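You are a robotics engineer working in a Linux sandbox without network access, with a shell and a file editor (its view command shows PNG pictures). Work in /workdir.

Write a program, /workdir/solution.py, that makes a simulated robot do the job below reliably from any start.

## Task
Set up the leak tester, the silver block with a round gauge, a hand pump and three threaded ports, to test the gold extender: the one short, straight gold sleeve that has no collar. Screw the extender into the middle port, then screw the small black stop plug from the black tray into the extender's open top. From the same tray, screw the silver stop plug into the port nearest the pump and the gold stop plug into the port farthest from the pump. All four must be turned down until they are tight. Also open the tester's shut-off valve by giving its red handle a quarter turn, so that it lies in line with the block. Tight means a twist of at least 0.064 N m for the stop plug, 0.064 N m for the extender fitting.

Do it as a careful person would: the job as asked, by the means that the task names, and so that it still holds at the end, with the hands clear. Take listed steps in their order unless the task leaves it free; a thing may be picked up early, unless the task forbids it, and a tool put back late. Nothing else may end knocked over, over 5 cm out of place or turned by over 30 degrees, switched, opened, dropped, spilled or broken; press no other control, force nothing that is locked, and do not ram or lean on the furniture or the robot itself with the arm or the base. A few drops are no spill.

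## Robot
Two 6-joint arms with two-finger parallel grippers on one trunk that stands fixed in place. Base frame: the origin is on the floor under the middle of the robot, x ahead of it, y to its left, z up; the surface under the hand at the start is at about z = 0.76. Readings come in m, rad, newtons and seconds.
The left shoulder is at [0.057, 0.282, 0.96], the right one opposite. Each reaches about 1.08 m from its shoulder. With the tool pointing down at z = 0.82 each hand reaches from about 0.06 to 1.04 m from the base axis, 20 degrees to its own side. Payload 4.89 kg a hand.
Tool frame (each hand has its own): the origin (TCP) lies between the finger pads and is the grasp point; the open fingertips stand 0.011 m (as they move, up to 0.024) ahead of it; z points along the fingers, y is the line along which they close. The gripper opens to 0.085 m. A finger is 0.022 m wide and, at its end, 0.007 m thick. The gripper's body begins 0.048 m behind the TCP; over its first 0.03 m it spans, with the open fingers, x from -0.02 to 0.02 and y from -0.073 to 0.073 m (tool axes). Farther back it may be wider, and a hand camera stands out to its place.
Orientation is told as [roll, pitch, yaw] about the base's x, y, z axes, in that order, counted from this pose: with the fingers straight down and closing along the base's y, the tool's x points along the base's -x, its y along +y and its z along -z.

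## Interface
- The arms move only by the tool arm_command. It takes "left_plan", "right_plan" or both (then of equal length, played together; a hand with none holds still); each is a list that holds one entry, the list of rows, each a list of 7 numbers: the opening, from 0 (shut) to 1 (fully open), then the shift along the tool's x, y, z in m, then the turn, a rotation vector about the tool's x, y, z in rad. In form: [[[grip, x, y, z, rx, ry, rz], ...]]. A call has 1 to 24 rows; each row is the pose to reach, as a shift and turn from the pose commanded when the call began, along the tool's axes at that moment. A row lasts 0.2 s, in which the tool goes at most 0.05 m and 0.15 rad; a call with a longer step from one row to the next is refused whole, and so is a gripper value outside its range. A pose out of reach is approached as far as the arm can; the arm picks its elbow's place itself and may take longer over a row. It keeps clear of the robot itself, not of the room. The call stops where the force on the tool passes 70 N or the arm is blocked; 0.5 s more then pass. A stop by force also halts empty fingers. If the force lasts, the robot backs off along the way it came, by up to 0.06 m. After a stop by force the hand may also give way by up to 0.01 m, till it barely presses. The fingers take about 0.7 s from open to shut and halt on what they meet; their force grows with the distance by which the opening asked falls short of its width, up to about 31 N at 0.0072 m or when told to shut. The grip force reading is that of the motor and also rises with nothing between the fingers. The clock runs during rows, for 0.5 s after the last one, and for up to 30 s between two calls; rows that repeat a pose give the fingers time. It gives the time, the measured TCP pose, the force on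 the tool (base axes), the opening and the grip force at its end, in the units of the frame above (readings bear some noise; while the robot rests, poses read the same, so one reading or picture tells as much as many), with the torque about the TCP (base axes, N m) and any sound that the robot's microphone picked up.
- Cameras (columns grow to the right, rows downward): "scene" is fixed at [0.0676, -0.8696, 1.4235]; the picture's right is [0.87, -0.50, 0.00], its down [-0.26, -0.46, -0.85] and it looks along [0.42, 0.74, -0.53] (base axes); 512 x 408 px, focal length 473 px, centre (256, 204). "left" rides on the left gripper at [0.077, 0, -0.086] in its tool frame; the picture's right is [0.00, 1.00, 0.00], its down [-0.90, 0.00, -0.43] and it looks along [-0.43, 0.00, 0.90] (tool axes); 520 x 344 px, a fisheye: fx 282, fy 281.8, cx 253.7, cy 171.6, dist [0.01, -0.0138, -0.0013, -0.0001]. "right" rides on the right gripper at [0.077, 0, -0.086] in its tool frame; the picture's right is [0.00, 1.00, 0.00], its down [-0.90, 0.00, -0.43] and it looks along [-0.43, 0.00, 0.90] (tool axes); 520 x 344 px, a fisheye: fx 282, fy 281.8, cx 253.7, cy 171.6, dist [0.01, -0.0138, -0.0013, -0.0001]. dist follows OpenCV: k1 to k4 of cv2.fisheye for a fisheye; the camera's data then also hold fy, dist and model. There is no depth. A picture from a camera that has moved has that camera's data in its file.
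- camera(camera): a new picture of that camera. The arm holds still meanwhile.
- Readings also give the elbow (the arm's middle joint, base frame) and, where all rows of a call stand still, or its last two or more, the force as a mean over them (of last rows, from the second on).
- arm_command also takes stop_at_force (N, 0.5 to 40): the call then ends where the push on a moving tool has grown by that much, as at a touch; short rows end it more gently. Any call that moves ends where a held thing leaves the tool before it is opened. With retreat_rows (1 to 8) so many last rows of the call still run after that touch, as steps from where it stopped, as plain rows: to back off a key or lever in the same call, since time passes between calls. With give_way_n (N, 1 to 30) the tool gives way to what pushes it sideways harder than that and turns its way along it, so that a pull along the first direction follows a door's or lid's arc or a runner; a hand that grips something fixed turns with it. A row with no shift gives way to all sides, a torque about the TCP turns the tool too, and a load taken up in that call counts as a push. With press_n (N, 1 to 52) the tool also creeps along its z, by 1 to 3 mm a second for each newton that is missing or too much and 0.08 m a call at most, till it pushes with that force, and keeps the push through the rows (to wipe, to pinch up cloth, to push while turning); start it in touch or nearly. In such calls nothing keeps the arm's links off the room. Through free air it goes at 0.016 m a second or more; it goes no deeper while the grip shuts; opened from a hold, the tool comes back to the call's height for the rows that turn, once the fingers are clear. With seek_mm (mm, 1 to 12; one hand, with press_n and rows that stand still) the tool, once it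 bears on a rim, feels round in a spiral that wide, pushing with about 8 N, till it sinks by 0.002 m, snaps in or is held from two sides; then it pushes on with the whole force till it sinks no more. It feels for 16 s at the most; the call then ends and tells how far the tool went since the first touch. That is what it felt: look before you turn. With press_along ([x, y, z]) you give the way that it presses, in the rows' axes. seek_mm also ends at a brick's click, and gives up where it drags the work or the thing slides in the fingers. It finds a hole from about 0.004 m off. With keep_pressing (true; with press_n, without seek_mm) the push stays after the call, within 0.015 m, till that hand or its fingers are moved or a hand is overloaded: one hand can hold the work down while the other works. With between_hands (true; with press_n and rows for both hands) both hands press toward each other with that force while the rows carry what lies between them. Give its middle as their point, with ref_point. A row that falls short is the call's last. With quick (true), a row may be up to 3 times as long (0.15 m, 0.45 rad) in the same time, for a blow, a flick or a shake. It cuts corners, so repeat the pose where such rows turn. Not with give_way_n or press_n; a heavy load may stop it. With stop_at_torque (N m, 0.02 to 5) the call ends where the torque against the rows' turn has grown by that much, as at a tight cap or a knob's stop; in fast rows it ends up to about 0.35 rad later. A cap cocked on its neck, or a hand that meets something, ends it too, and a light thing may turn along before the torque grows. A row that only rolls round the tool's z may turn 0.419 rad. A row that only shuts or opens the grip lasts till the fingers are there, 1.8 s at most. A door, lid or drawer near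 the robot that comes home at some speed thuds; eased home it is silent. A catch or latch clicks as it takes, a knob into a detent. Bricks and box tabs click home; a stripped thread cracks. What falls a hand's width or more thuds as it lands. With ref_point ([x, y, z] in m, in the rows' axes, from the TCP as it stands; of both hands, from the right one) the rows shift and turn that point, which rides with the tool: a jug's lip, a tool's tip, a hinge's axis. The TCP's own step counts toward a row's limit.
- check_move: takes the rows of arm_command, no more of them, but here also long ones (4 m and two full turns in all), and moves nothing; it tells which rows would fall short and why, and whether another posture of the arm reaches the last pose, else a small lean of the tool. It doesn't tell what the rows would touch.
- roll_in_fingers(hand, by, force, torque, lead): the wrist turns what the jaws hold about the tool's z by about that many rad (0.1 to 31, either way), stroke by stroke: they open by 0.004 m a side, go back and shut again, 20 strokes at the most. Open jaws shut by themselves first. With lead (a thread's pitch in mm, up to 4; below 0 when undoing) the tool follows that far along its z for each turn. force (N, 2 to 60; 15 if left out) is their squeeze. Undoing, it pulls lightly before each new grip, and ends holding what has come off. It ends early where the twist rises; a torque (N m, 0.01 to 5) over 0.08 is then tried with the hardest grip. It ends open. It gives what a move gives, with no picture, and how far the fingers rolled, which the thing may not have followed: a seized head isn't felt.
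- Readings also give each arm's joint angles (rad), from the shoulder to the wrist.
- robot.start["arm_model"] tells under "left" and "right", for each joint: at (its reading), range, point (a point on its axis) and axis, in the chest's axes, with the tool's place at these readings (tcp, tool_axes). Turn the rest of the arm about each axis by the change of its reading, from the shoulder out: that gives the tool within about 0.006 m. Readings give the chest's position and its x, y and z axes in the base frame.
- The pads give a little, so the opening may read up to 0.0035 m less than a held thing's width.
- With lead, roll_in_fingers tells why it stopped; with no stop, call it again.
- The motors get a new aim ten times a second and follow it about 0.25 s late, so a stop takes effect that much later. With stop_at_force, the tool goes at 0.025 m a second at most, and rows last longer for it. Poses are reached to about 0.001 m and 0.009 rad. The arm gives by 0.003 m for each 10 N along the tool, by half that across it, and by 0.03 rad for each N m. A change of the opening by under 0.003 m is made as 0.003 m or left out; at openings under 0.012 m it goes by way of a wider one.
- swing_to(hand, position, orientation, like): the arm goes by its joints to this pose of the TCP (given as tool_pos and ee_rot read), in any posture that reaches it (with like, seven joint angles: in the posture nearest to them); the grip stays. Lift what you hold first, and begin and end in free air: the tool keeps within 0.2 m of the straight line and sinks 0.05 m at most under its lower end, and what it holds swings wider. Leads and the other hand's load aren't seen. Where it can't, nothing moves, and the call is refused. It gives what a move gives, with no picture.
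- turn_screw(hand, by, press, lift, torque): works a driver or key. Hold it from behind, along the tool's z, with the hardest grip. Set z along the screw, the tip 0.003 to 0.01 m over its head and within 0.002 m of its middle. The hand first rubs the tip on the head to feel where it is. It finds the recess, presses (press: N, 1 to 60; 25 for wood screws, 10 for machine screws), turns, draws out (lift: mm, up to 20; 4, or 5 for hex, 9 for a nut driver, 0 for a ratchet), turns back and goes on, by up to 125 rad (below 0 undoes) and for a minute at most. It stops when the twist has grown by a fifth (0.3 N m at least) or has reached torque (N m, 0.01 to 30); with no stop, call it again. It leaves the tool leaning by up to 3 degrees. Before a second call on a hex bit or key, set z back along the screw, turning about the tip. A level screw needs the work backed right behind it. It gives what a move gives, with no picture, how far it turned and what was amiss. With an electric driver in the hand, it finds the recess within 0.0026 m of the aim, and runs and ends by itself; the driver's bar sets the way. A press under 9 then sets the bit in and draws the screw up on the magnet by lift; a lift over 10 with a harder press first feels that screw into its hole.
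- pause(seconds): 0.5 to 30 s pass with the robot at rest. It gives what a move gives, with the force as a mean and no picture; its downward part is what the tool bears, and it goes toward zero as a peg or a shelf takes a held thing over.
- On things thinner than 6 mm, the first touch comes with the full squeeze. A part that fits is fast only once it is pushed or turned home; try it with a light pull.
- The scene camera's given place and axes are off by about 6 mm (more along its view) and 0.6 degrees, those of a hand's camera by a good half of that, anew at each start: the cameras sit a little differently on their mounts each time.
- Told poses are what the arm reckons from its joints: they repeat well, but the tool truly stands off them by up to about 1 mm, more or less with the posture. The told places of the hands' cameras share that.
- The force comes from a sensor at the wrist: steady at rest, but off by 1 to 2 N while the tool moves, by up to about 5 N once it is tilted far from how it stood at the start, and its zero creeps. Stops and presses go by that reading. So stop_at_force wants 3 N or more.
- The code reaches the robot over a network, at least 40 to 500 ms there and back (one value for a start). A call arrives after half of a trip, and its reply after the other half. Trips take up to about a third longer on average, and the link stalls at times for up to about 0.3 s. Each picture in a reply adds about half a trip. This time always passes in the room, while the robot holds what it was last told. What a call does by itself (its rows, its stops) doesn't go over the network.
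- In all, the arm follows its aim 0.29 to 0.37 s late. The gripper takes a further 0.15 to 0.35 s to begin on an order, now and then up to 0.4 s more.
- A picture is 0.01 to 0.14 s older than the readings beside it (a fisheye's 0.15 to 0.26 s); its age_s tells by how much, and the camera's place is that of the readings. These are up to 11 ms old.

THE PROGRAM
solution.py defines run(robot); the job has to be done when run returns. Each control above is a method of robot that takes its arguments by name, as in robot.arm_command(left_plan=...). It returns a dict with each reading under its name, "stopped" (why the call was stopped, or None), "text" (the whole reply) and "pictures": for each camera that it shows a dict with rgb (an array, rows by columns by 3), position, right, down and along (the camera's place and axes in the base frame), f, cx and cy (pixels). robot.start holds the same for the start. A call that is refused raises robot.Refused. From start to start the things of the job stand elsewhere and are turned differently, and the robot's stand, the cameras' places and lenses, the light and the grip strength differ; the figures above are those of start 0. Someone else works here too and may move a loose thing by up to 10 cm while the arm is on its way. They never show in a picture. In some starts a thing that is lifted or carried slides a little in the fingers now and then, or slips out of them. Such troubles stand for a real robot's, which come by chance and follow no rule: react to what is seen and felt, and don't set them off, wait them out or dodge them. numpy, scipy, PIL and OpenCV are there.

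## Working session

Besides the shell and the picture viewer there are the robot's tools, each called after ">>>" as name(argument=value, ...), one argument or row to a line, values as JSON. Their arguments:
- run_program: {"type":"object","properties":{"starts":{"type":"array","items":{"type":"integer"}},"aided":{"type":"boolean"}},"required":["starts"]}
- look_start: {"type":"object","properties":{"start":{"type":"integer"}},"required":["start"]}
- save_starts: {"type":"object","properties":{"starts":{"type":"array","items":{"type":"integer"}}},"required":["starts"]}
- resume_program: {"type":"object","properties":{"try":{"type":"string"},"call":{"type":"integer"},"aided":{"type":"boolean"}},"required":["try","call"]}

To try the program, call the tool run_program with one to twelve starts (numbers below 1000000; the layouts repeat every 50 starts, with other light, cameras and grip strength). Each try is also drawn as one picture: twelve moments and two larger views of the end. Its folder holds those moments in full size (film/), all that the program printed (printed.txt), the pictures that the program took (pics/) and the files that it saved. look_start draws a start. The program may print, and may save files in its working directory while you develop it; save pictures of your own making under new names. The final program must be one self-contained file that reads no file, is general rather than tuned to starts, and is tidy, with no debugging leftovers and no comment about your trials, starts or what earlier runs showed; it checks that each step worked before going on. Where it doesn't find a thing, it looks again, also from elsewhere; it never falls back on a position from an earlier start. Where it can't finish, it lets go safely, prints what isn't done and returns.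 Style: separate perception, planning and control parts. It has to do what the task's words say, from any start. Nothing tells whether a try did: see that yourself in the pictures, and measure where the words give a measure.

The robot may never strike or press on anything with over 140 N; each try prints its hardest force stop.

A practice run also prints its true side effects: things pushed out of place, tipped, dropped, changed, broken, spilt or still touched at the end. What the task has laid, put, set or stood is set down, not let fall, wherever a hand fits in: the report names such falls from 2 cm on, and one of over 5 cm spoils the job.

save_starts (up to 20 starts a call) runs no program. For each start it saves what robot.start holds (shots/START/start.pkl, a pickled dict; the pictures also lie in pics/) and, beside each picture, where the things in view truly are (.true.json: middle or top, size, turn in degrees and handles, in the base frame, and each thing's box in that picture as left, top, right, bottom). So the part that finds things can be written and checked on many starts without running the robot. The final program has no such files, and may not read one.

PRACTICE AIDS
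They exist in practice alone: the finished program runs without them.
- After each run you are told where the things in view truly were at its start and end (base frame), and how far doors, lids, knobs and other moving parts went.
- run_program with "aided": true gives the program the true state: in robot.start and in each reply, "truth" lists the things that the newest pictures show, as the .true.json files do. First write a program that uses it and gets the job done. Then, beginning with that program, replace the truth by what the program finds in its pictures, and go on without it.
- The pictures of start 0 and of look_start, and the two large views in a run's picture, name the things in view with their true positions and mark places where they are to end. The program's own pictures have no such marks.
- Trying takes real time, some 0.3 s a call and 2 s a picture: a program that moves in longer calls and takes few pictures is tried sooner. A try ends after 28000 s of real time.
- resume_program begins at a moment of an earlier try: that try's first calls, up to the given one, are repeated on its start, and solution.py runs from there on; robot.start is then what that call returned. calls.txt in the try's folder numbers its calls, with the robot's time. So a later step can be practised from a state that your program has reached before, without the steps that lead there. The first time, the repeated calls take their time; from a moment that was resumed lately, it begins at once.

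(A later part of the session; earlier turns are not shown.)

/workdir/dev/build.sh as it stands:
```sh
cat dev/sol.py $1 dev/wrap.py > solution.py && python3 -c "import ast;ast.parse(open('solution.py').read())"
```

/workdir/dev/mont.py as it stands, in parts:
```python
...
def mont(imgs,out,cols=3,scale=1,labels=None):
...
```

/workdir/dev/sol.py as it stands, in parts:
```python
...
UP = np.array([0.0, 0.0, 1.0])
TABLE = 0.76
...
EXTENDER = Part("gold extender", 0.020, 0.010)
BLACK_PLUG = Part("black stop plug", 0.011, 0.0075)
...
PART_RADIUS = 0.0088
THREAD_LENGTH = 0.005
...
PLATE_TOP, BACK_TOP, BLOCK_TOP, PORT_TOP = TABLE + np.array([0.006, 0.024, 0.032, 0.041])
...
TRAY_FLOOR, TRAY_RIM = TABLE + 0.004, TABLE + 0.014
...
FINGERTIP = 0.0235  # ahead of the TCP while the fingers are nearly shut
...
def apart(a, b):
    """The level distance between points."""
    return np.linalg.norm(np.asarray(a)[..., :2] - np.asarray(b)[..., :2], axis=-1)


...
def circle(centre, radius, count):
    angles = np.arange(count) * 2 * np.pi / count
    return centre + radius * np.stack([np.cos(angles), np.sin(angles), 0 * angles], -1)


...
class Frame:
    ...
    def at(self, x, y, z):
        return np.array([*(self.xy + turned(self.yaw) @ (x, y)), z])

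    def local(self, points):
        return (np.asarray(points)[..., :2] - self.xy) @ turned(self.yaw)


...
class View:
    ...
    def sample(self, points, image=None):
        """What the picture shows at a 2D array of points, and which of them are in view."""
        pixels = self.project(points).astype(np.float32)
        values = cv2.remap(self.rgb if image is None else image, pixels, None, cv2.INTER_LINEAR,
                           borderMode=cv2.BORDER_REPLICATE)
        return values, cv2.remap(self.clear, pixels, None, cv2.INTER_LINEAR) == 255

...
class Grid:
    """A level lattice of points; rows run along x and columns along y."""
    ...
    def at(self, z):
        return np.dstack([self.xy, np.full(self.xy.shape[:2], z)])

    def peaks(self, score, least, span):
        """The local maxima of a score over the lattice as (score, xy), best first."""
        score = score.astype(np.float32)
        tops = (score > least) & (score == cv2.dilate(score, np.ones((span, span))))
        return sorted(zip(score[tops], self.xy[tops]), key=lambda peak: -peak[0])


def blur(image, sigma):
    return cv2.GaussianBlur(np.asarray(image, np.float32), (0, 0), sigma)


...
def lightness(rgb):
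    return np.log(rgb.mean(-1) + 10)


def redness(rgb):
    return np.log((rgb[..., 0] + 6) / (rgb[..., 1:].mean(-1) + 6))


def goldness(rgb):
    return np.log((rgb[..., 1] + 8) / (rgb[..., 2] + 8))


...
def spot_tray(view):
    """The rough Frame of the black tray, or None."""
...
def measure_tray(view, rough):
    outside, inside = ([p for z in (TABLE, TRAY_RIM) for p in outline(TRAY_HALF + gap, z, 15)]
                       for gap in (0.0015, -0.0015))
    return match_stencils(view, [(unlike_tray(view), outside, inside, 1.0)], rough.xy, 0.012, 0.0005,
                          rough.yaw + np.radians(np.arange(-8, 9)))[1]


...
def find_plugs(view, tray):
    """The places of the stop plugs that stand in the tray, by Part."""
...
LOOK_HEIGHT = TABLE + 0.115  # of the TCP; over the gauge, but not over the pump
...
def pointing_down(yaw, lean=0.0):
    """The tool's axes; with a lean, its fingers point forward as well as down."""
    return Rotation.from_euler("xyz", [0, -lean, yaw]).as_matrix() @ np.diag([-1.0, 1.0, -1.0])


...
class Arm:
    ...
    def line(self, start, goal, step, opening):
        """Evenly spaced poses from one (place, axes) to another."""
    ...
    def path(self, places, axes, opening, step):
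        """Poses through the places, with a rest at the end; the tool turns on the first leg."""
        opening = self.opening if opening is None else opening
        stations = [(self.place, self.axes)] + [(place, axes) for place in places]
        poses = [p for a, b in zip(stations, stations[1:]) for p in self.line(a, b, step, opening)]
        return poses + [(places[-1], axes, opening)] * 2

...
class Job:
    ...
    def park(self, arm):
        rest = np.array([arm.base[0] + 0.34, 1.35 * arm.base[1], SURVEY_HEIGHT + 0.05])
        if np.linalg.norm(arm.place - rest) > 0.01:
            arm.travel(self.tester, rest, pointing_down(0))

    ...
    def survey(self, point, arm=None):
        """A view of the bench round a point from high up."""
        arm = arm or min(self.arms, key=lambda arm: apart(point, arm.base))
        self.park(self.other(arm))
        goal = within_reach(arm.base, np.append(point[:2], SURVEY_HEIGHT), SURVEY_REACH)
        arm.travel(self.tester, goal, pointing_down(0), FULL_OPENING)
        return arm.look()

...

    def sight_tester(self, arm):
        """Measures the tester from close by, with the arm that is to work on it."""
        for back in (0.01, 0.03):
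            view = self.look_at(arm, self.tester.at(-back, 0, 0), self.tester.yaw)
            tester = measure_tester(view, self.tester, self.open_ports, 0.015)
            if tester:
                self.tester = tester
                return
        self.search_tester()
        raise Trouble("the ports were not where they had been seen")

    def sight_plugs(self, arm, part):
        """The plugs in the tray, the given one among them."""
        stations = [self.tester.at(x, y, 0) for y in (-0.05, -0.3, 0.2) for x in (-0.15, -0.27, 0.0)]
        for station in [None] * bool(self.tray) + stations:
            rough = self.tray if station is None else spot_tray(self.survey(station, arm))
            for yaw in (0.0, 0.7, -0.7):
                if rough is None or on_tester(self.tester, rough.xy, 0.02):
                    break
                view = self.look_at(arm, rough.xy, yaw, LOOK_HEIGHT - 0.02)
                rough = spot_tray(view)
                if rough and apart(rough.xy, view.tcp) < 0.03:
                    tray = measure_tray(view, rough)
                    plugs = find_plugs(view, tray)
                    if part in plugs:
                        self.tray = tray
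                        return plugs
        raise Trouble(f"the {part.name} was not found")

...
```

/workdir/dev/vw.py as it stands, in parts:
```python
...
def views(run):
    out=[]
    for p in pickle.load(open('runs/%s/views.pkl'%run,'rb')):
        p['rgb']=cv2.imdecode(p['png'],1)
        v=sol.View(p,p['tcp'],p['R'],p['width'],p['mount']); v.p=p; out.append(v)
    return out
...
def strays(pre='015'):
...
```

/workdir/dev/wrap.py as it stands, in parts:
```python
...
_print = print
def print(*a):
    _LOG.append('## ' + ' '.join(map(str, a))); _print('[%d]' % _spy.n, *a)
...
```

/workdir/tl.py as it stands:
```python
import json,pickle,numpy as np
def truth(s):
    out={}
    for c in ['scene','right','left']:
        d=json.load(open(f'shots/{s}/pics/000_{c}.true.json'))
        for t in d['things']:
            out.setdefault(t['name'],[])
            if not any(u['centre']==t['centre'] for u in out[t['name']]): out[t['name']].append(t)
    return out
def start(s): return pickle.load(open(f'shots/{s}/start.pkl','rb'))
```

View /workdir/v/m.png

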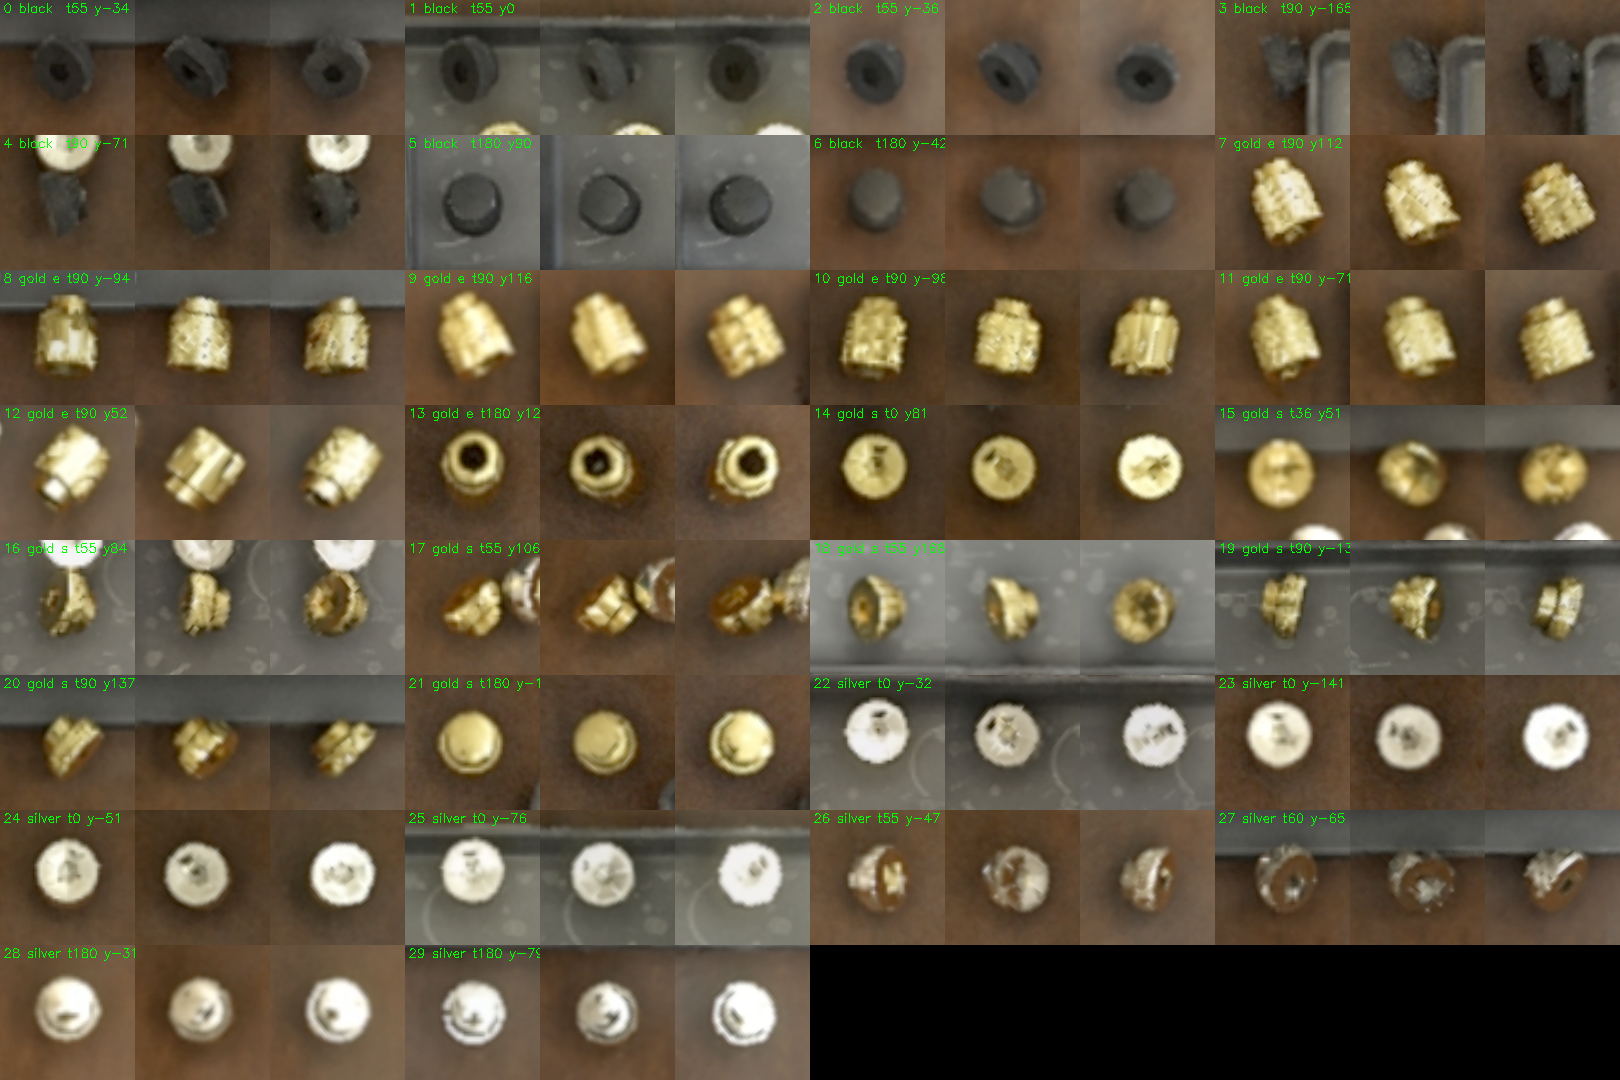

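```bash
cd /workdir
cat > dev/st.py <<'E'
from sol import *
THREAD_RADIUS=0.006
BORE={EXTENDER:0.0055}
FAINT=0.06; SIG=0.0004
def axis_of(tilt, heading):
    return np.array([np.sin(tilt)*np.cos(heading), np.sin(tilt)*np.sin(heading), np.cos(tilt)])
def middle_height(part, tilt):
    half=part.height/2
    return max(r*np.sin(tilt)-s*np.cos(tilt) for r,s in ((PART_RADIUS,half),(PART_RADIUS,THREAD_LENGTH-half),(0,-half)))
def edges_seen(part, axis, sight, step):
    a=np.cross(axis,sight); a/=np.linalg.norm(a); b=np.cross(axis,a)
    top=part.height/2; neck=THREAD_LENGTH-top
    P,W=[],[]
    for r,s in ((BORE.get(part,0.0028),top),(PART_RADIUS,top),(PART_RADIUS,neck),(THREAD_RADIUS,neck),(THREAD_RADIUS,-top)):
        t=np.arange(0,2*np.pi,step/r)[:,None]
        P.append(s*axis+r*(np.cos(t)*a+np.sin(t)*b)); W.append(np.cos(t)*b-np.sin(t)*a)
    for r,lo,hi in ((PART_RADIUS,neck,top),(THREAD_RADIUS,-top,neck)):
        s=np.arange(lo,hi,step)[:,None]
        P+= [s*axis+r*a, s*axis-r*a]; W+=[0*s+axis]*2
    P,W=np.vstack(P),np.vstack(W)
    ray=P[:,None]+np.arange(.0005,.02,.0005)[:,None]*sight
    s=ray@axis; rad=np.linalg.norm(np.cross(ray,axis),axis=-1)
    hid=((np.abs(s)<top-1e-4)&(rad<np.where(s>neck,PART_RADIUS,THREAD_RADIUS)-1e-4)).any(1)
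    return P[~hid],W[~hid]
def edge_field(view, grid, z, step):
    rgb,seen=view.sample(grid.at(z))
    l=np.log(blur(rgb,SIG/step)+10); l=l+CH*(l-l.mean(-1,keepdims=True))
    gx,gy=np.gradient(l,step*1000,axis=(0,1))
    g=(gx+1j*gy)**2
    return seen*g.mean(-1)/(np.abs(g).mean(-1)+FAINT**2)
CH=0; POW=0.5
def find_pose(views, part, near, floor, slack, full=False):
    step=0.0004; n=45
    grid=Grid(near,slack+n*step,step); res=[]
    for tilt in np.radians((0,90,180) if part is EXTENDER else (0,55,90,180)):
        z=floor+middle_height(part,tilt)
        F=[edge_field(v,grid,z,step) for v in views]
        for heading in np.radians(np.arange(0,360,10) if np.sin(tilt)>.1 else [0]):
            axis=axis_of(tilt,heading); score=0; N=0
            for v,f in zip(views,F):
                sight=v.eye-np.append(near[:2],z); sight/=np.linalg.norm(sight)
                P,W=[(p-sight*p[:,2:]/sight[2])[:,:2] for p in edges_seen(part,axis,sight,step/2)]
                w=W@(1,1j); K=np.zeros((2*n+1,2*n+1),complex)
                np.add.at(K,tuple(np.round(P/step).astype(int).T+n),-w**2/(np.abs(w)+1e-9))
                score=score+cv2.filter2D(f.real,-1,K.real)+cv2.filter2D(f.imag,-1,K.imag); N+=np.abs(w).sum()
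            score=score[n:-n,n:-n]/len(views)/500/(N/len(views)/500)**POW
            i,j=np.unravel_index(score.argmax(),score.shape)
            res.append((score[i,j],np.append(grid.xy[i+n,j+n],z),tilt,heading))
    res.sort(key=lambda r:-r[0])
    return res if full else res[0]
E
cat > dev/t_st.py <<'E'
import sys; sys.path.insert(0,'dev')
from vw import *; import st,time
from multiprocessing import Pool
cv2.setNumThreads(1)
S=strays()
def one(i):
    r=S[i]; floor=sol.TRAY_FLOOR if (abs(r['tray'].local(r['c']))<sol.TRAY_HALF).all() else sol.TABLE
    t=time.time(); R=st.find_pose(r['V'],r['P'],r['c']+(.003,-.003,0),floor,.008,True); s,c,tilt,h=R[0]
    other=max(x[0] for x in R if st.axis_of(*x[2:])@st.axis_of(tilt,h)<.7)
    dh=(np.degrees(h)-r['yaw'])%180-90 if 0<r['tilt']<180 else 0
    ok=abs(np.degrees(tilt)-r['tilt'])<25 and sol.apart(c,r['c'])<.0025
    return ok,s-other,'%2d %-9s t%3d -> t%3.0f h%3.0f dh%4.0f d%s s%.2f next%.2f %s %.1fs'%(i,r['part'][:8],r['tilt'],np.degrees(tilt),np.degrees(h),dh,np.round((c-r['c'])*1e3,1),s,other,'' if ok else 'BAD',time.time()-t)
if __name__=='__main__':
    for k,a in enumerate(sys.argv[1:]):
        exec(a,vars(st))
        with Pool(4) as p: o=p.map(one,range(len(S)))
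        if k==0 and a=='pass': print('\n'.join(x[2] for x in o))
        print(a,'ok',sum(x[0] for x in o),'bad',[i for i,x in enumerate(o) if not x[0]],'margins',np.round(sorted(x[1] for x in o if x[0])[:6],3))
E
nproc; python3 dev/t_st.py pass
```

```text
2
 0 black st  t 55 -> t 55 h140 dh  84 d[ 0.6 -0.6 -0.5] s0.61 next0.43  2.5s
 1 black st  t 55 -> t 55 h120 dh  30 d[-0.2 -0.2 -0.5] s0.72 next0.50  2.5s
 2 black st  t 55 -> t 55 h140 dh  86 d[-1.  -1.  -0.5] s0.73 next0.58  2.2s
 3 black st  t 90 -> t 90 h100 dh  -5 d[-0.6 -1.4 -0.2] s0.39 next0.32  2.3s
 4 black st  t 90 -> t 90 h110 dh -89 d[ 0.6  1.  -0.2] s0.46 next0.34  2.5s
 5 black st  t180 -> t180 h  0 dh   0 d[-0.6 -0.2  0.5] s0.85 next0.54  2.5s
 6 black st  t180 -> t180 h  0 dh   0 d[0.6 0.2 0.5] s0.62 next0.41  2.6s
 7 gold ext  t 90 -> t 90 h200 dh  -2 d[ 0.2 -1.  -0.2] s0.68 next0.49  1.4s
 8 gold ext  t 90 -> t 90 h180 dh   4 d[0.2 0.6 0.8] s0.65 next0.45  1.3s
 9 gold ext  t 90 -> t 90 h210 dh   4 d[ 0.6  0.2 -0.2] s0.68 next0.52  1.3s
10 gold ext  t 90 -> t 90 h170 dh  -2 d[-0.2  1.  -0.2] s0.67 next0.49  1.4s
11 gold ext  t 90 -> t 90 h200 dh   1 d[-0.2 -0.6 -0.2] s0.72 next0.53  1.3s
12 gold ext  t 90 -> t 90 h320 dh  -2 d[ 0.2  0.6 -0.2] s0.55 next0.52  1.4s
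13 gold ext  t180 -> t180 h  0 dh   0 d[1.8 0.2 0. ] s0.84 next0.73  1.3s
14 gold sto  t  0 -> t  0 h  0 dh   0 d[0.2 0.6 0.5] s0.85 next0.77  2.4s
15 gold sto  t 36 -> t  0 h  0 dh  39 d[-1.4  0.2 -2.5] s0.69 next0.68 BAD 2.4s
16 gold sto  t 55 -> t 55 h 80 dh  86 d[ 0.2 -0.6 -0.5] s0.48 next0.43  2.4s
17 gold sto  t 55 -> t 55 h 40 dh  24 d[-0.6 -0.6 -0.5] s0.50 next0.43  2.4s
18 gold sto  t 55 -> t 55 h120 dh  42 d[-0.2 -0.6 -0.5] s0.57 next0.50  2.4s
19 gold sto  t 90 -> t 90 h260 dh   3 d[-0.2  0.2 -0.2] s0.53 next0.34  2.3s
20 gold sto  t 90 -> t 90 h230 dh   3 d[-1.  -0.2 -0.2] s0.55 next0.43  2.4s
21 gold sto  t180 -> t180 h  0 dh   0 d[-0.2  0.6  0.5] s0.94 next0.76  2.5s
22 silver s  t  0 -> t  0 h  0 dh   0 d[ 0.6 -0.6  0.5] s0.80 next0.69  2.4s
23 silver s  t  0 -> t  0 h  0 dh   0 d[0.2 0.6 0.5] s0.89 next0.78  2.3s
24 silver s  t  0 -> t  0 h  0 dh   0 d[-0.6 -0.2  0.5] s0.90 next0.75  2.5s
25 silver s  t  0 -> t  0 h  0 dh   0 d[ 0.2 -0.6  0.5] s0.76 next0.69  1.9s
26 silver s  t 55 -> t 55 h250 dh  27 d[-0.6 -0.6 -0.5] s0.53 next0.43  2.5s
27 silver s  t 60 -> t 55 h230 dh  25 d[-0.6  0.2 -0.5] s0.44 next0.37  1.7s
28 silver s  t180 -> t180 h  0 dh   0 d[ 0.6 -0.2  0.5] s0.88 next0.73  2.2s
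29 silver s  t180 -> t180 h  0 dh   0 d[-0.2 -0.2  0.5] s0.84 next0.67  1.4s
pass ok 29 bad [15] margins [0.032 0.059 0.068 0.068 0.07  0.071]
```

```bash
cd /workdir && sed -i 's/(0,55,90,180))/(0,30,55,90,180))/; s/Pool(4)/Pool(2)/' dev/st.py dev/t_st.py && python3 dev/t_st.py "POW=.5" "POW=.8" "POW=.5;FAINT=.1" "FAINT=.04" "FAINT=.06;CH=1.5" "CH=0;THREAD_RADIUS=.0056" "THREAD_RADIUS=.0064" "THREAD_RADIUS=.006;PART_RADIUS=.0092"
cat > dev/t_ch.py <<'E'
import sys; sys.path.insert(0,'dev')
from vw import *; from mont import mont; from sol import *
def change_map(before, after):
    grid=Grid(after.tcp+(0.03,0,0),(0.22,0.26),0.001)
    (a,sa),(b,sb)=[v.sample(grid.at(TABLE+.01)) for v in (before,after)]
    a,b=[np.log(blur(x,1.0)+15) for x in (a,b)]
    seen=cv2.erode(np.uint8(sa&sb),np.ones((5,5)))>0
    b=b-np.median((b-a)[seen],0)
    k=np.ones((3,3))
    d=np.maximum(b-cv2.dilate(a,k),cv2.erode(a,k)-b).max(-1)
    return grid,blur(np.clip(d-.05,0,.2)*seen,4)/.2
if __name__=='__main__':
  S=strays(); ims=[]
  for i,r in enumerate(S):
    g,m=change_map(r['b'],r['a']); pk=g.peaks(m,.1,21)
    print(i,r['part'][:8],r['tilt'],np.round((r['a'].eye-r['b'].eye)*1e3,1),' '.join('%.2f@%.0f'%(s,apart(xy,r['c'])*1e3) for s,xy in pk[:7]))
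    if i in(1,3,27): ims+=[np.uint8(r['a'].sample(g.at(.77))[0])[::-1,::-1],np.uint8(m*255)[::-1,::-1]]
  mont(ims,'v/m.png',2,.7)
E
python3 dev/t_ch.py
```

```text
POW=.5 ok 27 bad [14, 23, 25] margins [0.03  0.032 0.045 0.051 0.059 0.068]
POW=.8 ok 26 bad [14, 23, 25, 29] margins [0.005 0.028 0.035 0.043 0.053 0.054]
POW=.5;FAINT=.1 ok 27 bad [14, 23, 25] margins [0.035 0.038 0.038 0.044 0.052 0.055]
FAINT=.04 ok 27 bad [14, 23, 25] margins [0.016 0.024 0.042 0.043 0.046 0.049]
FAINT=.06;CH=1.5 ok 26 bad [14, 18, 23, 25] margins [0.008 0.009 0.047 0.051 0.063 0.069]
CH=0;THREAD_RADIUS=.0056 ok 26 bad [14, 18, 23, 25] margins [0.005 0.02  0.037 0.043 0.046 0.057]
THREAD_RADIUS=.0064 ok 26 bad [12, 14, 23, 25] margins [0.05  0.055 0.055 0.063 0.065 0.068]
THREAD_RADIUS=.006;PART_RADIUS=.0092 ok 28 bad [14, 23] margins [0.028 0.031 0.043 0.048 0.052 0.055]
0 black st 55 [ 1.  -0.1  0.8] 0.98@166 0.98@5 0.40@112 0.33@97 0.27@44 0.26@126 0.24@132
1 black st 55 [-0.4  1.   0. ] 0.99@69 0.99@2 0.62@204 0.34@63 0.34@129 0.29@183 0.26@124
2 black st 55 [-1.   1.  -0.2] 1.00@3 0.99@131 0.54@169 0.40@163 0.35@87 0.33@120 0.32@178
3 black st 90 [ 1.2 -0.1  0. ] 0.99@72 0.97@4 0.43@106 0.32@174 0.30@244 0.30@316 0.29@164
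4 black st 90 [-0.4  0.5 -0.2] 0.99@110 0.95@5 0.60@89 0.59@151 0.38@102 0.38@144 0.27@312
5 black st 180 [-0.3 -1.1 -0.4] 0.99@24 0.98@3 0.31@221 0.25@63 0.23@49 0.21@247 0.20@317
6 black st 180 [-0.3  0.2 -0.9] 1.00@2 0.99@227 0.44@99 0.29@161 0.27@109 0.20@193 0.19@186
7 gold ext 90 [ 0.3 -0.5  0.9] 0.99@0 0.37@191 0.31@257 0.28@263 0.27@206 0.26@149 0.22@158
8 gold ext 90 [ 0.7 -1.2  0.7] 0.99@2 0.74@168 0.29@114 0.27@203 0.26@161 0.26@199 0.25@284
9 gold ext 90 [ 0.2 -0.7 -0.5] 0.99@0 0.58@185 0.26@124 0.22@146 0.21@270 0.17@117 0.15@40
10 gold ext 90 [-0.8 -0.3  0. ] 0.99@1 0.61@116 0.51@191 0.41@186 0.38@198 0.31@160 0.25@94
11 gold ext 90 [0.5 0.5 0.6] 0.99@1 0.44@148 0.34@184 0.23@178 0.22@109 0.19@131 0.17@219
12 gold ext 90 [ 0.7  0.  -0.5] 0.99@2 0.94@43 0.92@316 0.91@36 0.61@126 0.58@136 0.33@188
13 gold ext 180 [0.1 0.5 0.3] 0.98@1 0.46@352 0.42@151 0.26@67 0.24@184 0.22@76 0.22@134
14 gold sto 0 [-0.7 -1.1 -0.1] 0.99@1 0.93@142 0.82@109 0.75@123 0.74@104 0.42@123 0.39@130
15 gold sto 36 [-0.1  0.6  0.1] 0.99@2 0.94@201 0.46@159 0.42@133 0.39@319 0.37@197 0.36@109
16 gold sto 55 [-0.5  0.9 -0.1] 0.99@3 0.91@73 0.46@206 0.45@253 0.37@303 0.26@199 0.25@215
17 gold sto 55 [-0.3 -0.4 -0.9] 0.95@1 0.93@168 0.68@151 0.59@156 0.34@142 0.33@101 0.26@159
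18 gold sto 55 [0.5 0.1 0.1] 0.99@4 0.92@40 0.52@70 0.49@55 0.38@214 0.37@329 0.35@245
19 gold sto 90 [ 0.4 -0.6 -0.5] 0.95@4 0.92@39 0.57@124 0.47@262 0.41@222 0.21@220 0.18@194
20 gold sto 90 [ 1.  -0.4 -0.3] 0.96@2 0.92@187 0.59@25 0.38@186 0.31@122 0.28@92 0.28@102
21 gold sto 180 [-0.3  0.5 -0.3] 0.98@2 0.94@134 0.34@138 0.32@116 0.25@81 0.24@162 0.18@90
22 silver s 0 [ 0.2 -0.2  0.6] 0.95@1 0.91@24 0.39@181 0.37@244 0.27@355 0.20@145 0.19@177
23 silver s 0 [-0.4 -0.2 -0.1] 0.99@1 0.93@163 0.28@219 0.24@97 0.21@350 0.20@121 0.18@159
24 silver s 0 [ 0.2  1.  -1.2] 0.99@0 0.90@98 0.41@132 0.38@88 0.31@255 0.30@156 0.26@58
25 silver s 0 [-0.6  0.6 -0.2] 0.97@3 0.92@44 0.57@256 0.50@192 0.38@61 0.25@202 0.23@168
26 silver s 55 [ 0.5 -1.1  0.7] 0.92@91 0.90@2 0.32@135 0.29@139 0.29@161 0.27@225 0.27@165
27 silver s 60 [0.3 0.3 0.6] 0.91@113 0.67@7 0.43@148 0.34@163 0.28@106 0.23@87 0.21@64
28 silver s 180 [ 0.2 -0.7 -0.2] 0.98@0 0.93@115 0.53@135 0.45@143 0.42@111 0.38@319 0.31@94
29 silver s 180 [ 0.1 -0.3 -0.5] 0.98@3 0.92@150 0.29@340 0.26@124 0.23@349 0.20@139 0.18@301
```

```bash
cd /workdir && sed -i 's/(0,30,55,90,180))/(0,55,90,180))/' dev/st.py
cat > dev/x_chk.py <<'E'


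def run(robot):
    job = Job(robot); job.park(job.right); arm = job.left; job.survey(np.array([.45, .2]), arm)
    for yaw in (np.pi / 2, -np.pi / 2):
        _print('yaw', round(yaw, 1), '(wrist goes to %sy)' % '-+'[yaw > 0])
        why = {}
        for x in (.3, .34, .4, .5, .62):
            row = ''
            for y in (-.2, -.1, 0, .1, .2, .3, .4, .5):
                rows = []
                for lean, h in ((0, .08), (.35, .004), (0, .02), (-.5, .02), (-1.1, .01)):
                    R = pointing_down(yaw, lean); p = np.array([x, y, TABLE + h]) - R[:, 2] * FINGERTIP
                    rows.append(np.hstack([.3, (p - arm.place) @ arm.axes, Rotation.from_matrix(arm.axes.T @ R).as_rotvec()]).tolist())
                r = robot.check_move(left_plan=[rows]); t = r['text']
                import re
                k = re.sub(r'[-\d.]+', '#', t)[:110]
                row += ' %d' % list(why.setdefault(k, t) and why).index(k)
            _print(x, row)
        for i, t in enumerate(why.values()): _print(i, t[:200])
    _print(list(r))
E
sh dev/build.sh dev/x_chk.py
cat > dev/t_col.py <<'E'
import sys; sys.path.insert(0,'dev')
from vw import *; from sol import *; import st
def feat(V,c):
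    rgb=np.concatenate([v.sample(np.array([circle(c,r,24) for r in (.002,.004,.006)]))[0].reshape(-1,3) for v in V])
    b=rgb[np.argsort(lightness(rgb))[-len(rgb)*3//10:]]
    ref=np.mean([np.median(lightness(v.rgb)[v.clear>0]) for v in V])
    return lightness(b).mean()-ref, np.median(goldness(b)), np.median(redness(rgb))
S=strays()
for i,r in enumerate(S): print(i,r['part'][:8],r['tilt'],np.round(feat(r['V'],r['c']),2),end=' | ' if i%3<2 else '\n')
for i in (1,5,19,22):
    r=S[i]; T=r['tray']
    pts=[T.at(.027,.053,TRAY_FLOOR),T.at(-.027,-.053,TRAY_FLOOR),T.at(-.027,-.0,TRAY_FLOOR),T.at(.045,.03,TABLE),T.at(-.07,0,TABLE),r['tester'].at(-.027,-.07,PLATE_TOP),r['tester'].at(0,-.046,BLOCK_TOP),r['tester'].at(0,-.046,PORT_TOP)]
    print(i,[ '%.2f'%st.find_pose(r['V'],BLACK_PLUG,p,p[2],.01)[0] for p in pts])
V=views('014_start25'); V=[v for v in V if 45<v.p['call']<120 and abs(v.tcp[2]-LOOK_HEIGHT)<.005]
for a,b in zip(V[::2],V[1::2]): print(a.tcp.round(3),b.tcp.round(3),'%.2f'%st.find_pose([a,b],EXTENDER,a.tcp,TABLE,.01)[0])
E
python3 dev/t_col.py
```

```text
0 black st 55 [-0.44  0.08  0.13] | 1 black st 55 [-0.31  0.1   0.12] | 2 black st 55 [-0.32  0.04  0.05]
3 black st 90 [-0.09  0.13  0.1 ] | 4 black st 90 [-0.09  0.15  0.1 ] | 5 black st 180 [0.04 0.08 0.04]
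6 black st 180 [-0.05  0.18  0.16] | 7 gold ext 90 [1.27 0.27 0.35] | 8 gold ext 90 [1.36 0.2  0.25]
9 gold ext 90 [1.26 0.35 0.37] | 10 gold ext 90 [1.41 0.49 0.38] | 11 gold ext 90 [1.25 0.39 0.3 ]
12 gold ext 90 [1.34 0.13 0.2 ] | 13 gold ext 180 [1.14 0.5  0.44] | 14 gold sto 0 [1.53 0.42 0.42]
15 gold sto 36 [0.91 0.64 0.52] | 16 gold sto 55 [1.03 0.51 0.47] | 17 gold sto 55 [1.12 0.46 0.51]
18 gold sto 55 [0.96 0.48 0.45] | 19 gold sto 90 [1.17 0.36 0.39] | 20 gold sto 90 [0.89 0.56 0.46]
21 gold sto 180 [1.49 0.42 0.4 ] | 22 silver s 0 [1.48 0.02 0.09] | 23 silver s 0 [1.46 0.06 0.15]
24 silver s 0 [1.57 0.11 0.14] | 25 silver s 0 [1.4  0.04 0.08] | 26 silver s 55 [1.03 0.23 0.34]
27 silver s 60 [0.69 0.22 0.44] | 28 silver s 180 [1.39 0.02 0.12] | 29 silver s 180 [1.36 0.   0.03]
1 ['0.32', '0.39', '0.41', '0.32', '0.13', '0.33', '0.32', '0.26']Traceback (most recent call last):
  File "/workdir/dev/t_col.py", line 13, in <module>
    print(i,[ '%.2f'%st.find_pose(r['V'],BLACK_PLUG,p,p[2],.01)[0] for p in pts])
                     ~~~~~~~~~~~~^^^^^^^^^^^^^^^^^^^^^^^^^^^^^^
  File "/workdir/dev/st.py", line 44, in find_pose
    np.add.at(K,tuple(np.round(P/step).astype(int).T+n),-w**2/(np.abs(w)+1e-9))
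    ~~~~~~~~~^^^^^^^^^^^^^^^^^^^^^^^^^^^^^^^^^^^^^^^^^^^^^^^^^^^^^^^^^^^^^^^^^^
IndexError: index 91 is out of bounds for axis 0 with size 91
```

>>> run_program(
  starts=[2],
  aided=true,
)

```text
start 2: the program ran to its end; ended at 30 s after 83 calls; force stops 0; side effects: none; picture: runs/016_start2/film.png
truly, at the start (base frame, m): second test port middle [0.495, 0.155, 0.796], turned -90.0 degrees; extender fitting middle [0.516, -0.246, 0.77], turned -122.0 degrees; first test port middle [0.495, 0.201, 0.796], turned -90.0 degrees; third test port middle [0.495, 0.109, 0.796], turned -90.0 degrees; shut-off valve middle [0.533, 0.235, 0.809], turned to 90.0 degrees (shut 0.0, open 90.0); reservoir cap middle [0.73, 0.445, 0.946], turned -90.0 degrees; bottle cap middle [0.79, 0.33, 0.943], turned -80.0 degrees; flow wheel middle [0.725, 0.545, 0.814], turned to 0.0 degrees (shut 0.0, open 360.0); air pump plunger middle [0.533, 0.273, 0.92], slid to -0.0 (shut 0.0, open 0.05); radiator fan middle [0.802, 0.6, 0.85], turned to 0.0 degrees (shut 0.0, open 360.0); radiator middle [0.525, 0.444, 0.778], turned -87.0 degrees; fan switch middle [0.684, 0.718, 0.834], turned to -24.0 degrees (shut -24.0, open 24.0); cleaning cloth middle [0.584, 0.603, 0.763], its own corners [[0.518, 0.669, 0.761], [0.518, 0.663, 0.763], [0.522, 0.664, 0.764], [0.525, 0.667, 0.766]], 26% lying open; bottle cap middle [0.77, 0.235, 0.943], turned -102.0 degrees; elbow fitting swivel middle [0.554, -0.152, 0.769], turned to -0.0 degrees (shut 0.0, open 360.0); elbow fitting middle [0.569, -0.152, 0.77], turned -45.0 degrees
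truly, at the end (base frame, m): second test port middle [0.495, 0.155, 0.796], turned -90.0 degrees; extender fitting middle [0.516, -0.246, 0.77], turned -122.0 degrees; first test port middle [0.495, 0.201, 0.796], turned -90.0 degrees; third test port middle [0.495, 0.109, 0.796], turned -90.0 degrees; shut-off valve middle [0.533, 0.235, 0.809], turned to 90.0 degrees (shut 0.0, open 90.0); air pump plunger middle [0.533, 0.273, 0.92], slid to -0.0 (shut 0.0, open 0.05); vent button middle [0.54, 0.107, 0.792], slid to -0.0 (shut 0.0, open 0.003); stop plug middle [0.345, 0.09, 0.769], turned -9.0 degrees; stop plug middle [0.329, 0.07, 0.769], turned -72.0 degrees; plug tray middle [0.35, 0.05, 0.767], turned -90.0 degrees; zip bag middle [0.517, -0.542, 0.766], turned -91.0 degrees; funnel middle [0.655, 0.295, 0.822], turned -90.0 degrees; zip bag middle [0.538, -0.58, 0.765], turned -90.0 degrees; zip bag middle [0.556, -0.559, 0.77], turned -94.0 degrees; stop plug middle [0.347, 0.011, 0.769], turned -37.0 degrees; fitting collar middle [0.503, -0.443, 0.776], turned -90.0 degrees
truly, parts that move: shut-off valve turns from 0 (shut) to 90 (open) degrees: 90 at the start, 90 to 90 on the way, 90 at the end; flow wheel turns from 0 (shut) to 360 (open) degrees: 0 at the start, 0 to 0 on the way, 0 at the end; air pump plunger slides from 0 (shut) to 50 (open) mm: -0 at the start, -0 to -0 on the way, -0 at the end; radiator fan turns from 0 (shut) to 360 (open) degrees: 0 at the start, 0 to 0 on the way, 0 at the end; fan switch turns from -24 (shut) to 24 (open) degrees: -24 at the start, -24 to -24 on the way, -24 at the end; elbow fitting swivel turns from 0 (shut) to 360 (open) degrees: -0 at the start, -0 to -0 on the way, -0 at the end; vent button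 slides from 0 (shut) to 3 (open) mm: -0 at the start, -0 to -0 on the way, -0 at the end
yaw 1.6 (wrist goes to +y)
0.3  0 0 0 1 2 3 4 3
0.34  0 0 0 0 0 0 0 0
0.4  0 0 0 0 0 0 0 0
0.5  0 0 0 0 0 0 0 0
0.62  0 0 0 0 0 0 0 0
0 every row is in reach
1 left hand would fall short: row 5 (row 5: the arm would meet the robot's body; short by 0.015 m and 0.419 rad; no clear posture reaches the last pose from here; it does with the tool turned by [0.0, -
2 left hand would fall short: row 4, 5 (row 4: the arm would meet the robot's body; short by 0.003 m and 0.122 rad; no clear posture reaches the last pose from here; it does with the tool turned by [-0.
3 left hand would fall short: row 4, 5 (row 4: the arm would meet the robot's body; short by 0.011 m and 0.489 rad; another posture of the arm reaches the last pose)
4 left hand would fall short: row 2, 3, 4, 5 (row 2: the arm would meet the robot's body; short by 0.05 m and 0.227 rad; another posture of the arm reaches the last pose)
yaw -1.6 (wrist goes to -y)
0.3  0 1 1 1 1 2 3 4
0.34  0 1 1 1 1 1 1 1
0.4  0 1 1 1 1 1 1 1
0.5  0 1 1 1 1 1 1 1
0.62  5 0 1 1 1 1 1 1
0 left hand would fall short: row 5 (row 5: joint 3 at its end (1 is at the shoulder); short by 0.002 m and 0.07 rad; no clear posture reaches the last pose from here; it does with the tool turned by [-
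1 every row is in reach
2 left hand would fall short: row 2, 3 (row 2: the arm would meet the robot's body; short by 0.037 m and 0.175 rad; another posture of the arm reaches the last pose)
3 left hand would fall short: row 2, 3, 4, 5 (row 2: the arm would meet the robot's body; short by 0.038 m and 0.175 rad; another posture of the arm reaches the last pose)
4 left hand would fall short: row 3, 4, 5 (row 3: the arm would meet the robot's body; short by 0.005 m and 0.087 rad; another posture of the arm reaches the last pose)
5 left hand would fall short: row 4, 5 (row 4: joint 3 at its end (1 is at the shoulder); short by 0.003 m and 0.087 rad; no clear posture reaches the last pose from here)
['stopped', 'text', 'every row is in reach', 'truth', 'pictures']
```

```bash
cd /workdir
cat > dev/t_col.py <<'E'
import sys; sys.path.insert(0,'dev')
from vw import *; from sol import *; from mont import mont
def feat(V,c):
    rgb=np.concatenate([v.sample(np.array([circle(c,r,24) for r in (.002,.004,.006,.008)]))[0].reshape(-1,3) for v in V])
    ref=np.mean([np.median(lightness(v.rgb)[v.clear>0]) for v in V])
    y=rgb@(-.5,1.5,-1)/(rgb.mean(-1)+30)
    return np.percentile(lightness(rgb),80)-ref, np.percentile(y,80)
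S=strays()
for i,r in enumerate(S): print(i,r['part'][:8],r['tilt'],np.round(feat(r['V'],r['c']),2),end=' | ' if i%3<2 else '\n')
import tl
o={}
for run in sorted(glob.glob('runs/01[45]_*')):
    V=views(run[5:]); v=next((v for v in V if 'sight_plugs' in v.p['tag'] and 'look_at' in v.p['tag']),None)
    if v:
        for k,p in find_plugs(v,measure_tray(v,spot_tray(v))).items(): o.setdefault(k.name,[]).append(feat([v],p-.005*UP))
for k in o: print(k,np.round(o[k],2).T)
V=views('014_start11'); v=[v for v in V if 'sight_tester' in v.p['tag']][0]
ims=[]
for z in (BLOCK_TOP,BACK_TOP):
    im=top(v,[.545+.02,.205+.04,z],(.07,.13),.0004)
    for x in range(-4,9,2): cv2.line(im,(0,int((.09-x/100)/.0004)),(8,int((.09-x/100)/.0004)),(0,255,0)); cv2.putText(im,str(x),(10,int((.09-x/100)/.0004)+4),0,.4,(0,255,0))
    for y in range(-8,17,2): u=int((.17-y/100)/.0004); cv2.line(im,(u,340),(u,350),(0,255,0)); cv2.putText(im,str(y),(u-6,335),0,.4,(0,255,0))
    ims.append(im)
mont(ims,'v/m.png',2,1)
E
python3 dev/t_col.py
```

```text
0 black st 55 [-0.45  0.07] | 1 black st 55 [-0.35  0.11] | 2 black st 55 [-0.33  0.05]
3 black st 90 [-0.15  0.09] | 4 black st 90 [-0.14  0.1 ] | 5 black st 180 [-0.01  0.07]
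6 black st 180 [-0.11  0.1 ] | 7 gold ext 90 [1.22 0.4 ] | 8 gold ext 90 [1.28 0.38]
9 gold ext 90 [1.22 0.4 ] | 10 gold ext 90 [1.35 0.45] | 11 gold ext 90 [1.22 0.41]
12 gold ext 90 [1.32 0.34] | 13 gold ext 180 [1.02 0.37] | 14 gold sto 0 [1.45 0.44]
15 gold sto 36 [0.8  0.43] | 16 gold sto 55 [0.9  0.36] | 17 gold sto 55 [0.95 0.38]
18 gold sto 55 [0.84 0.37] | 19 gold sto 90 [1.04 0.39] | 20 gold sto 90 [0.78 0.42]
21 gold sto 180 [1.41 0.41] | 22 silver s 0 [1.44 0.14] | 23 silver s 0 [1.43 0.16]
24 silver s 0 [1.54 0.18] | 25 silver s 0 [1.39 0.14] | 26 silver s 55 [0.87 0.18]
27 silver s 60 [0.45 0.14] | 28 silver s 180 [1.37 0.17] | 29 silver s 180 [1.36 0.11]
gold stop plug [[1.53 1.62 1.43 1.53 1.49 1.57 1.4  1.45 1.41 1.3  1.53 1.58 1.36 1.4 ]
 [0.37 0.39 0.28 0.41 0.34 0.37 0.3  0.31 0.35 0.28 0.4  0.43 0.31 0.22]]
silver stop plug [[1.21 1.33 1.11 1.18 1.41 1.43 1.31 1.22 1.14 1.22 1.28 1.25 1.1  1.4 ]
 [0.16 0.19 0.15 0.2  0.19 0.14 0.14 0.19 0.15 0.19 0.16 0.2  0.17 0.13]]
black stop plug [[-0.33 -0.26 -0.26 -0.36 -0.24 -0.22 -0.14 -0.33 -0.31 -0.27 -0.27 -0.33
  -0.3  -0.07]
 [ 0.06  0.09  0.08  0.09  0.11  0.05  0.07  0.1   0.07  0.1   0.08  0.1
   0.09  0.07]]
```

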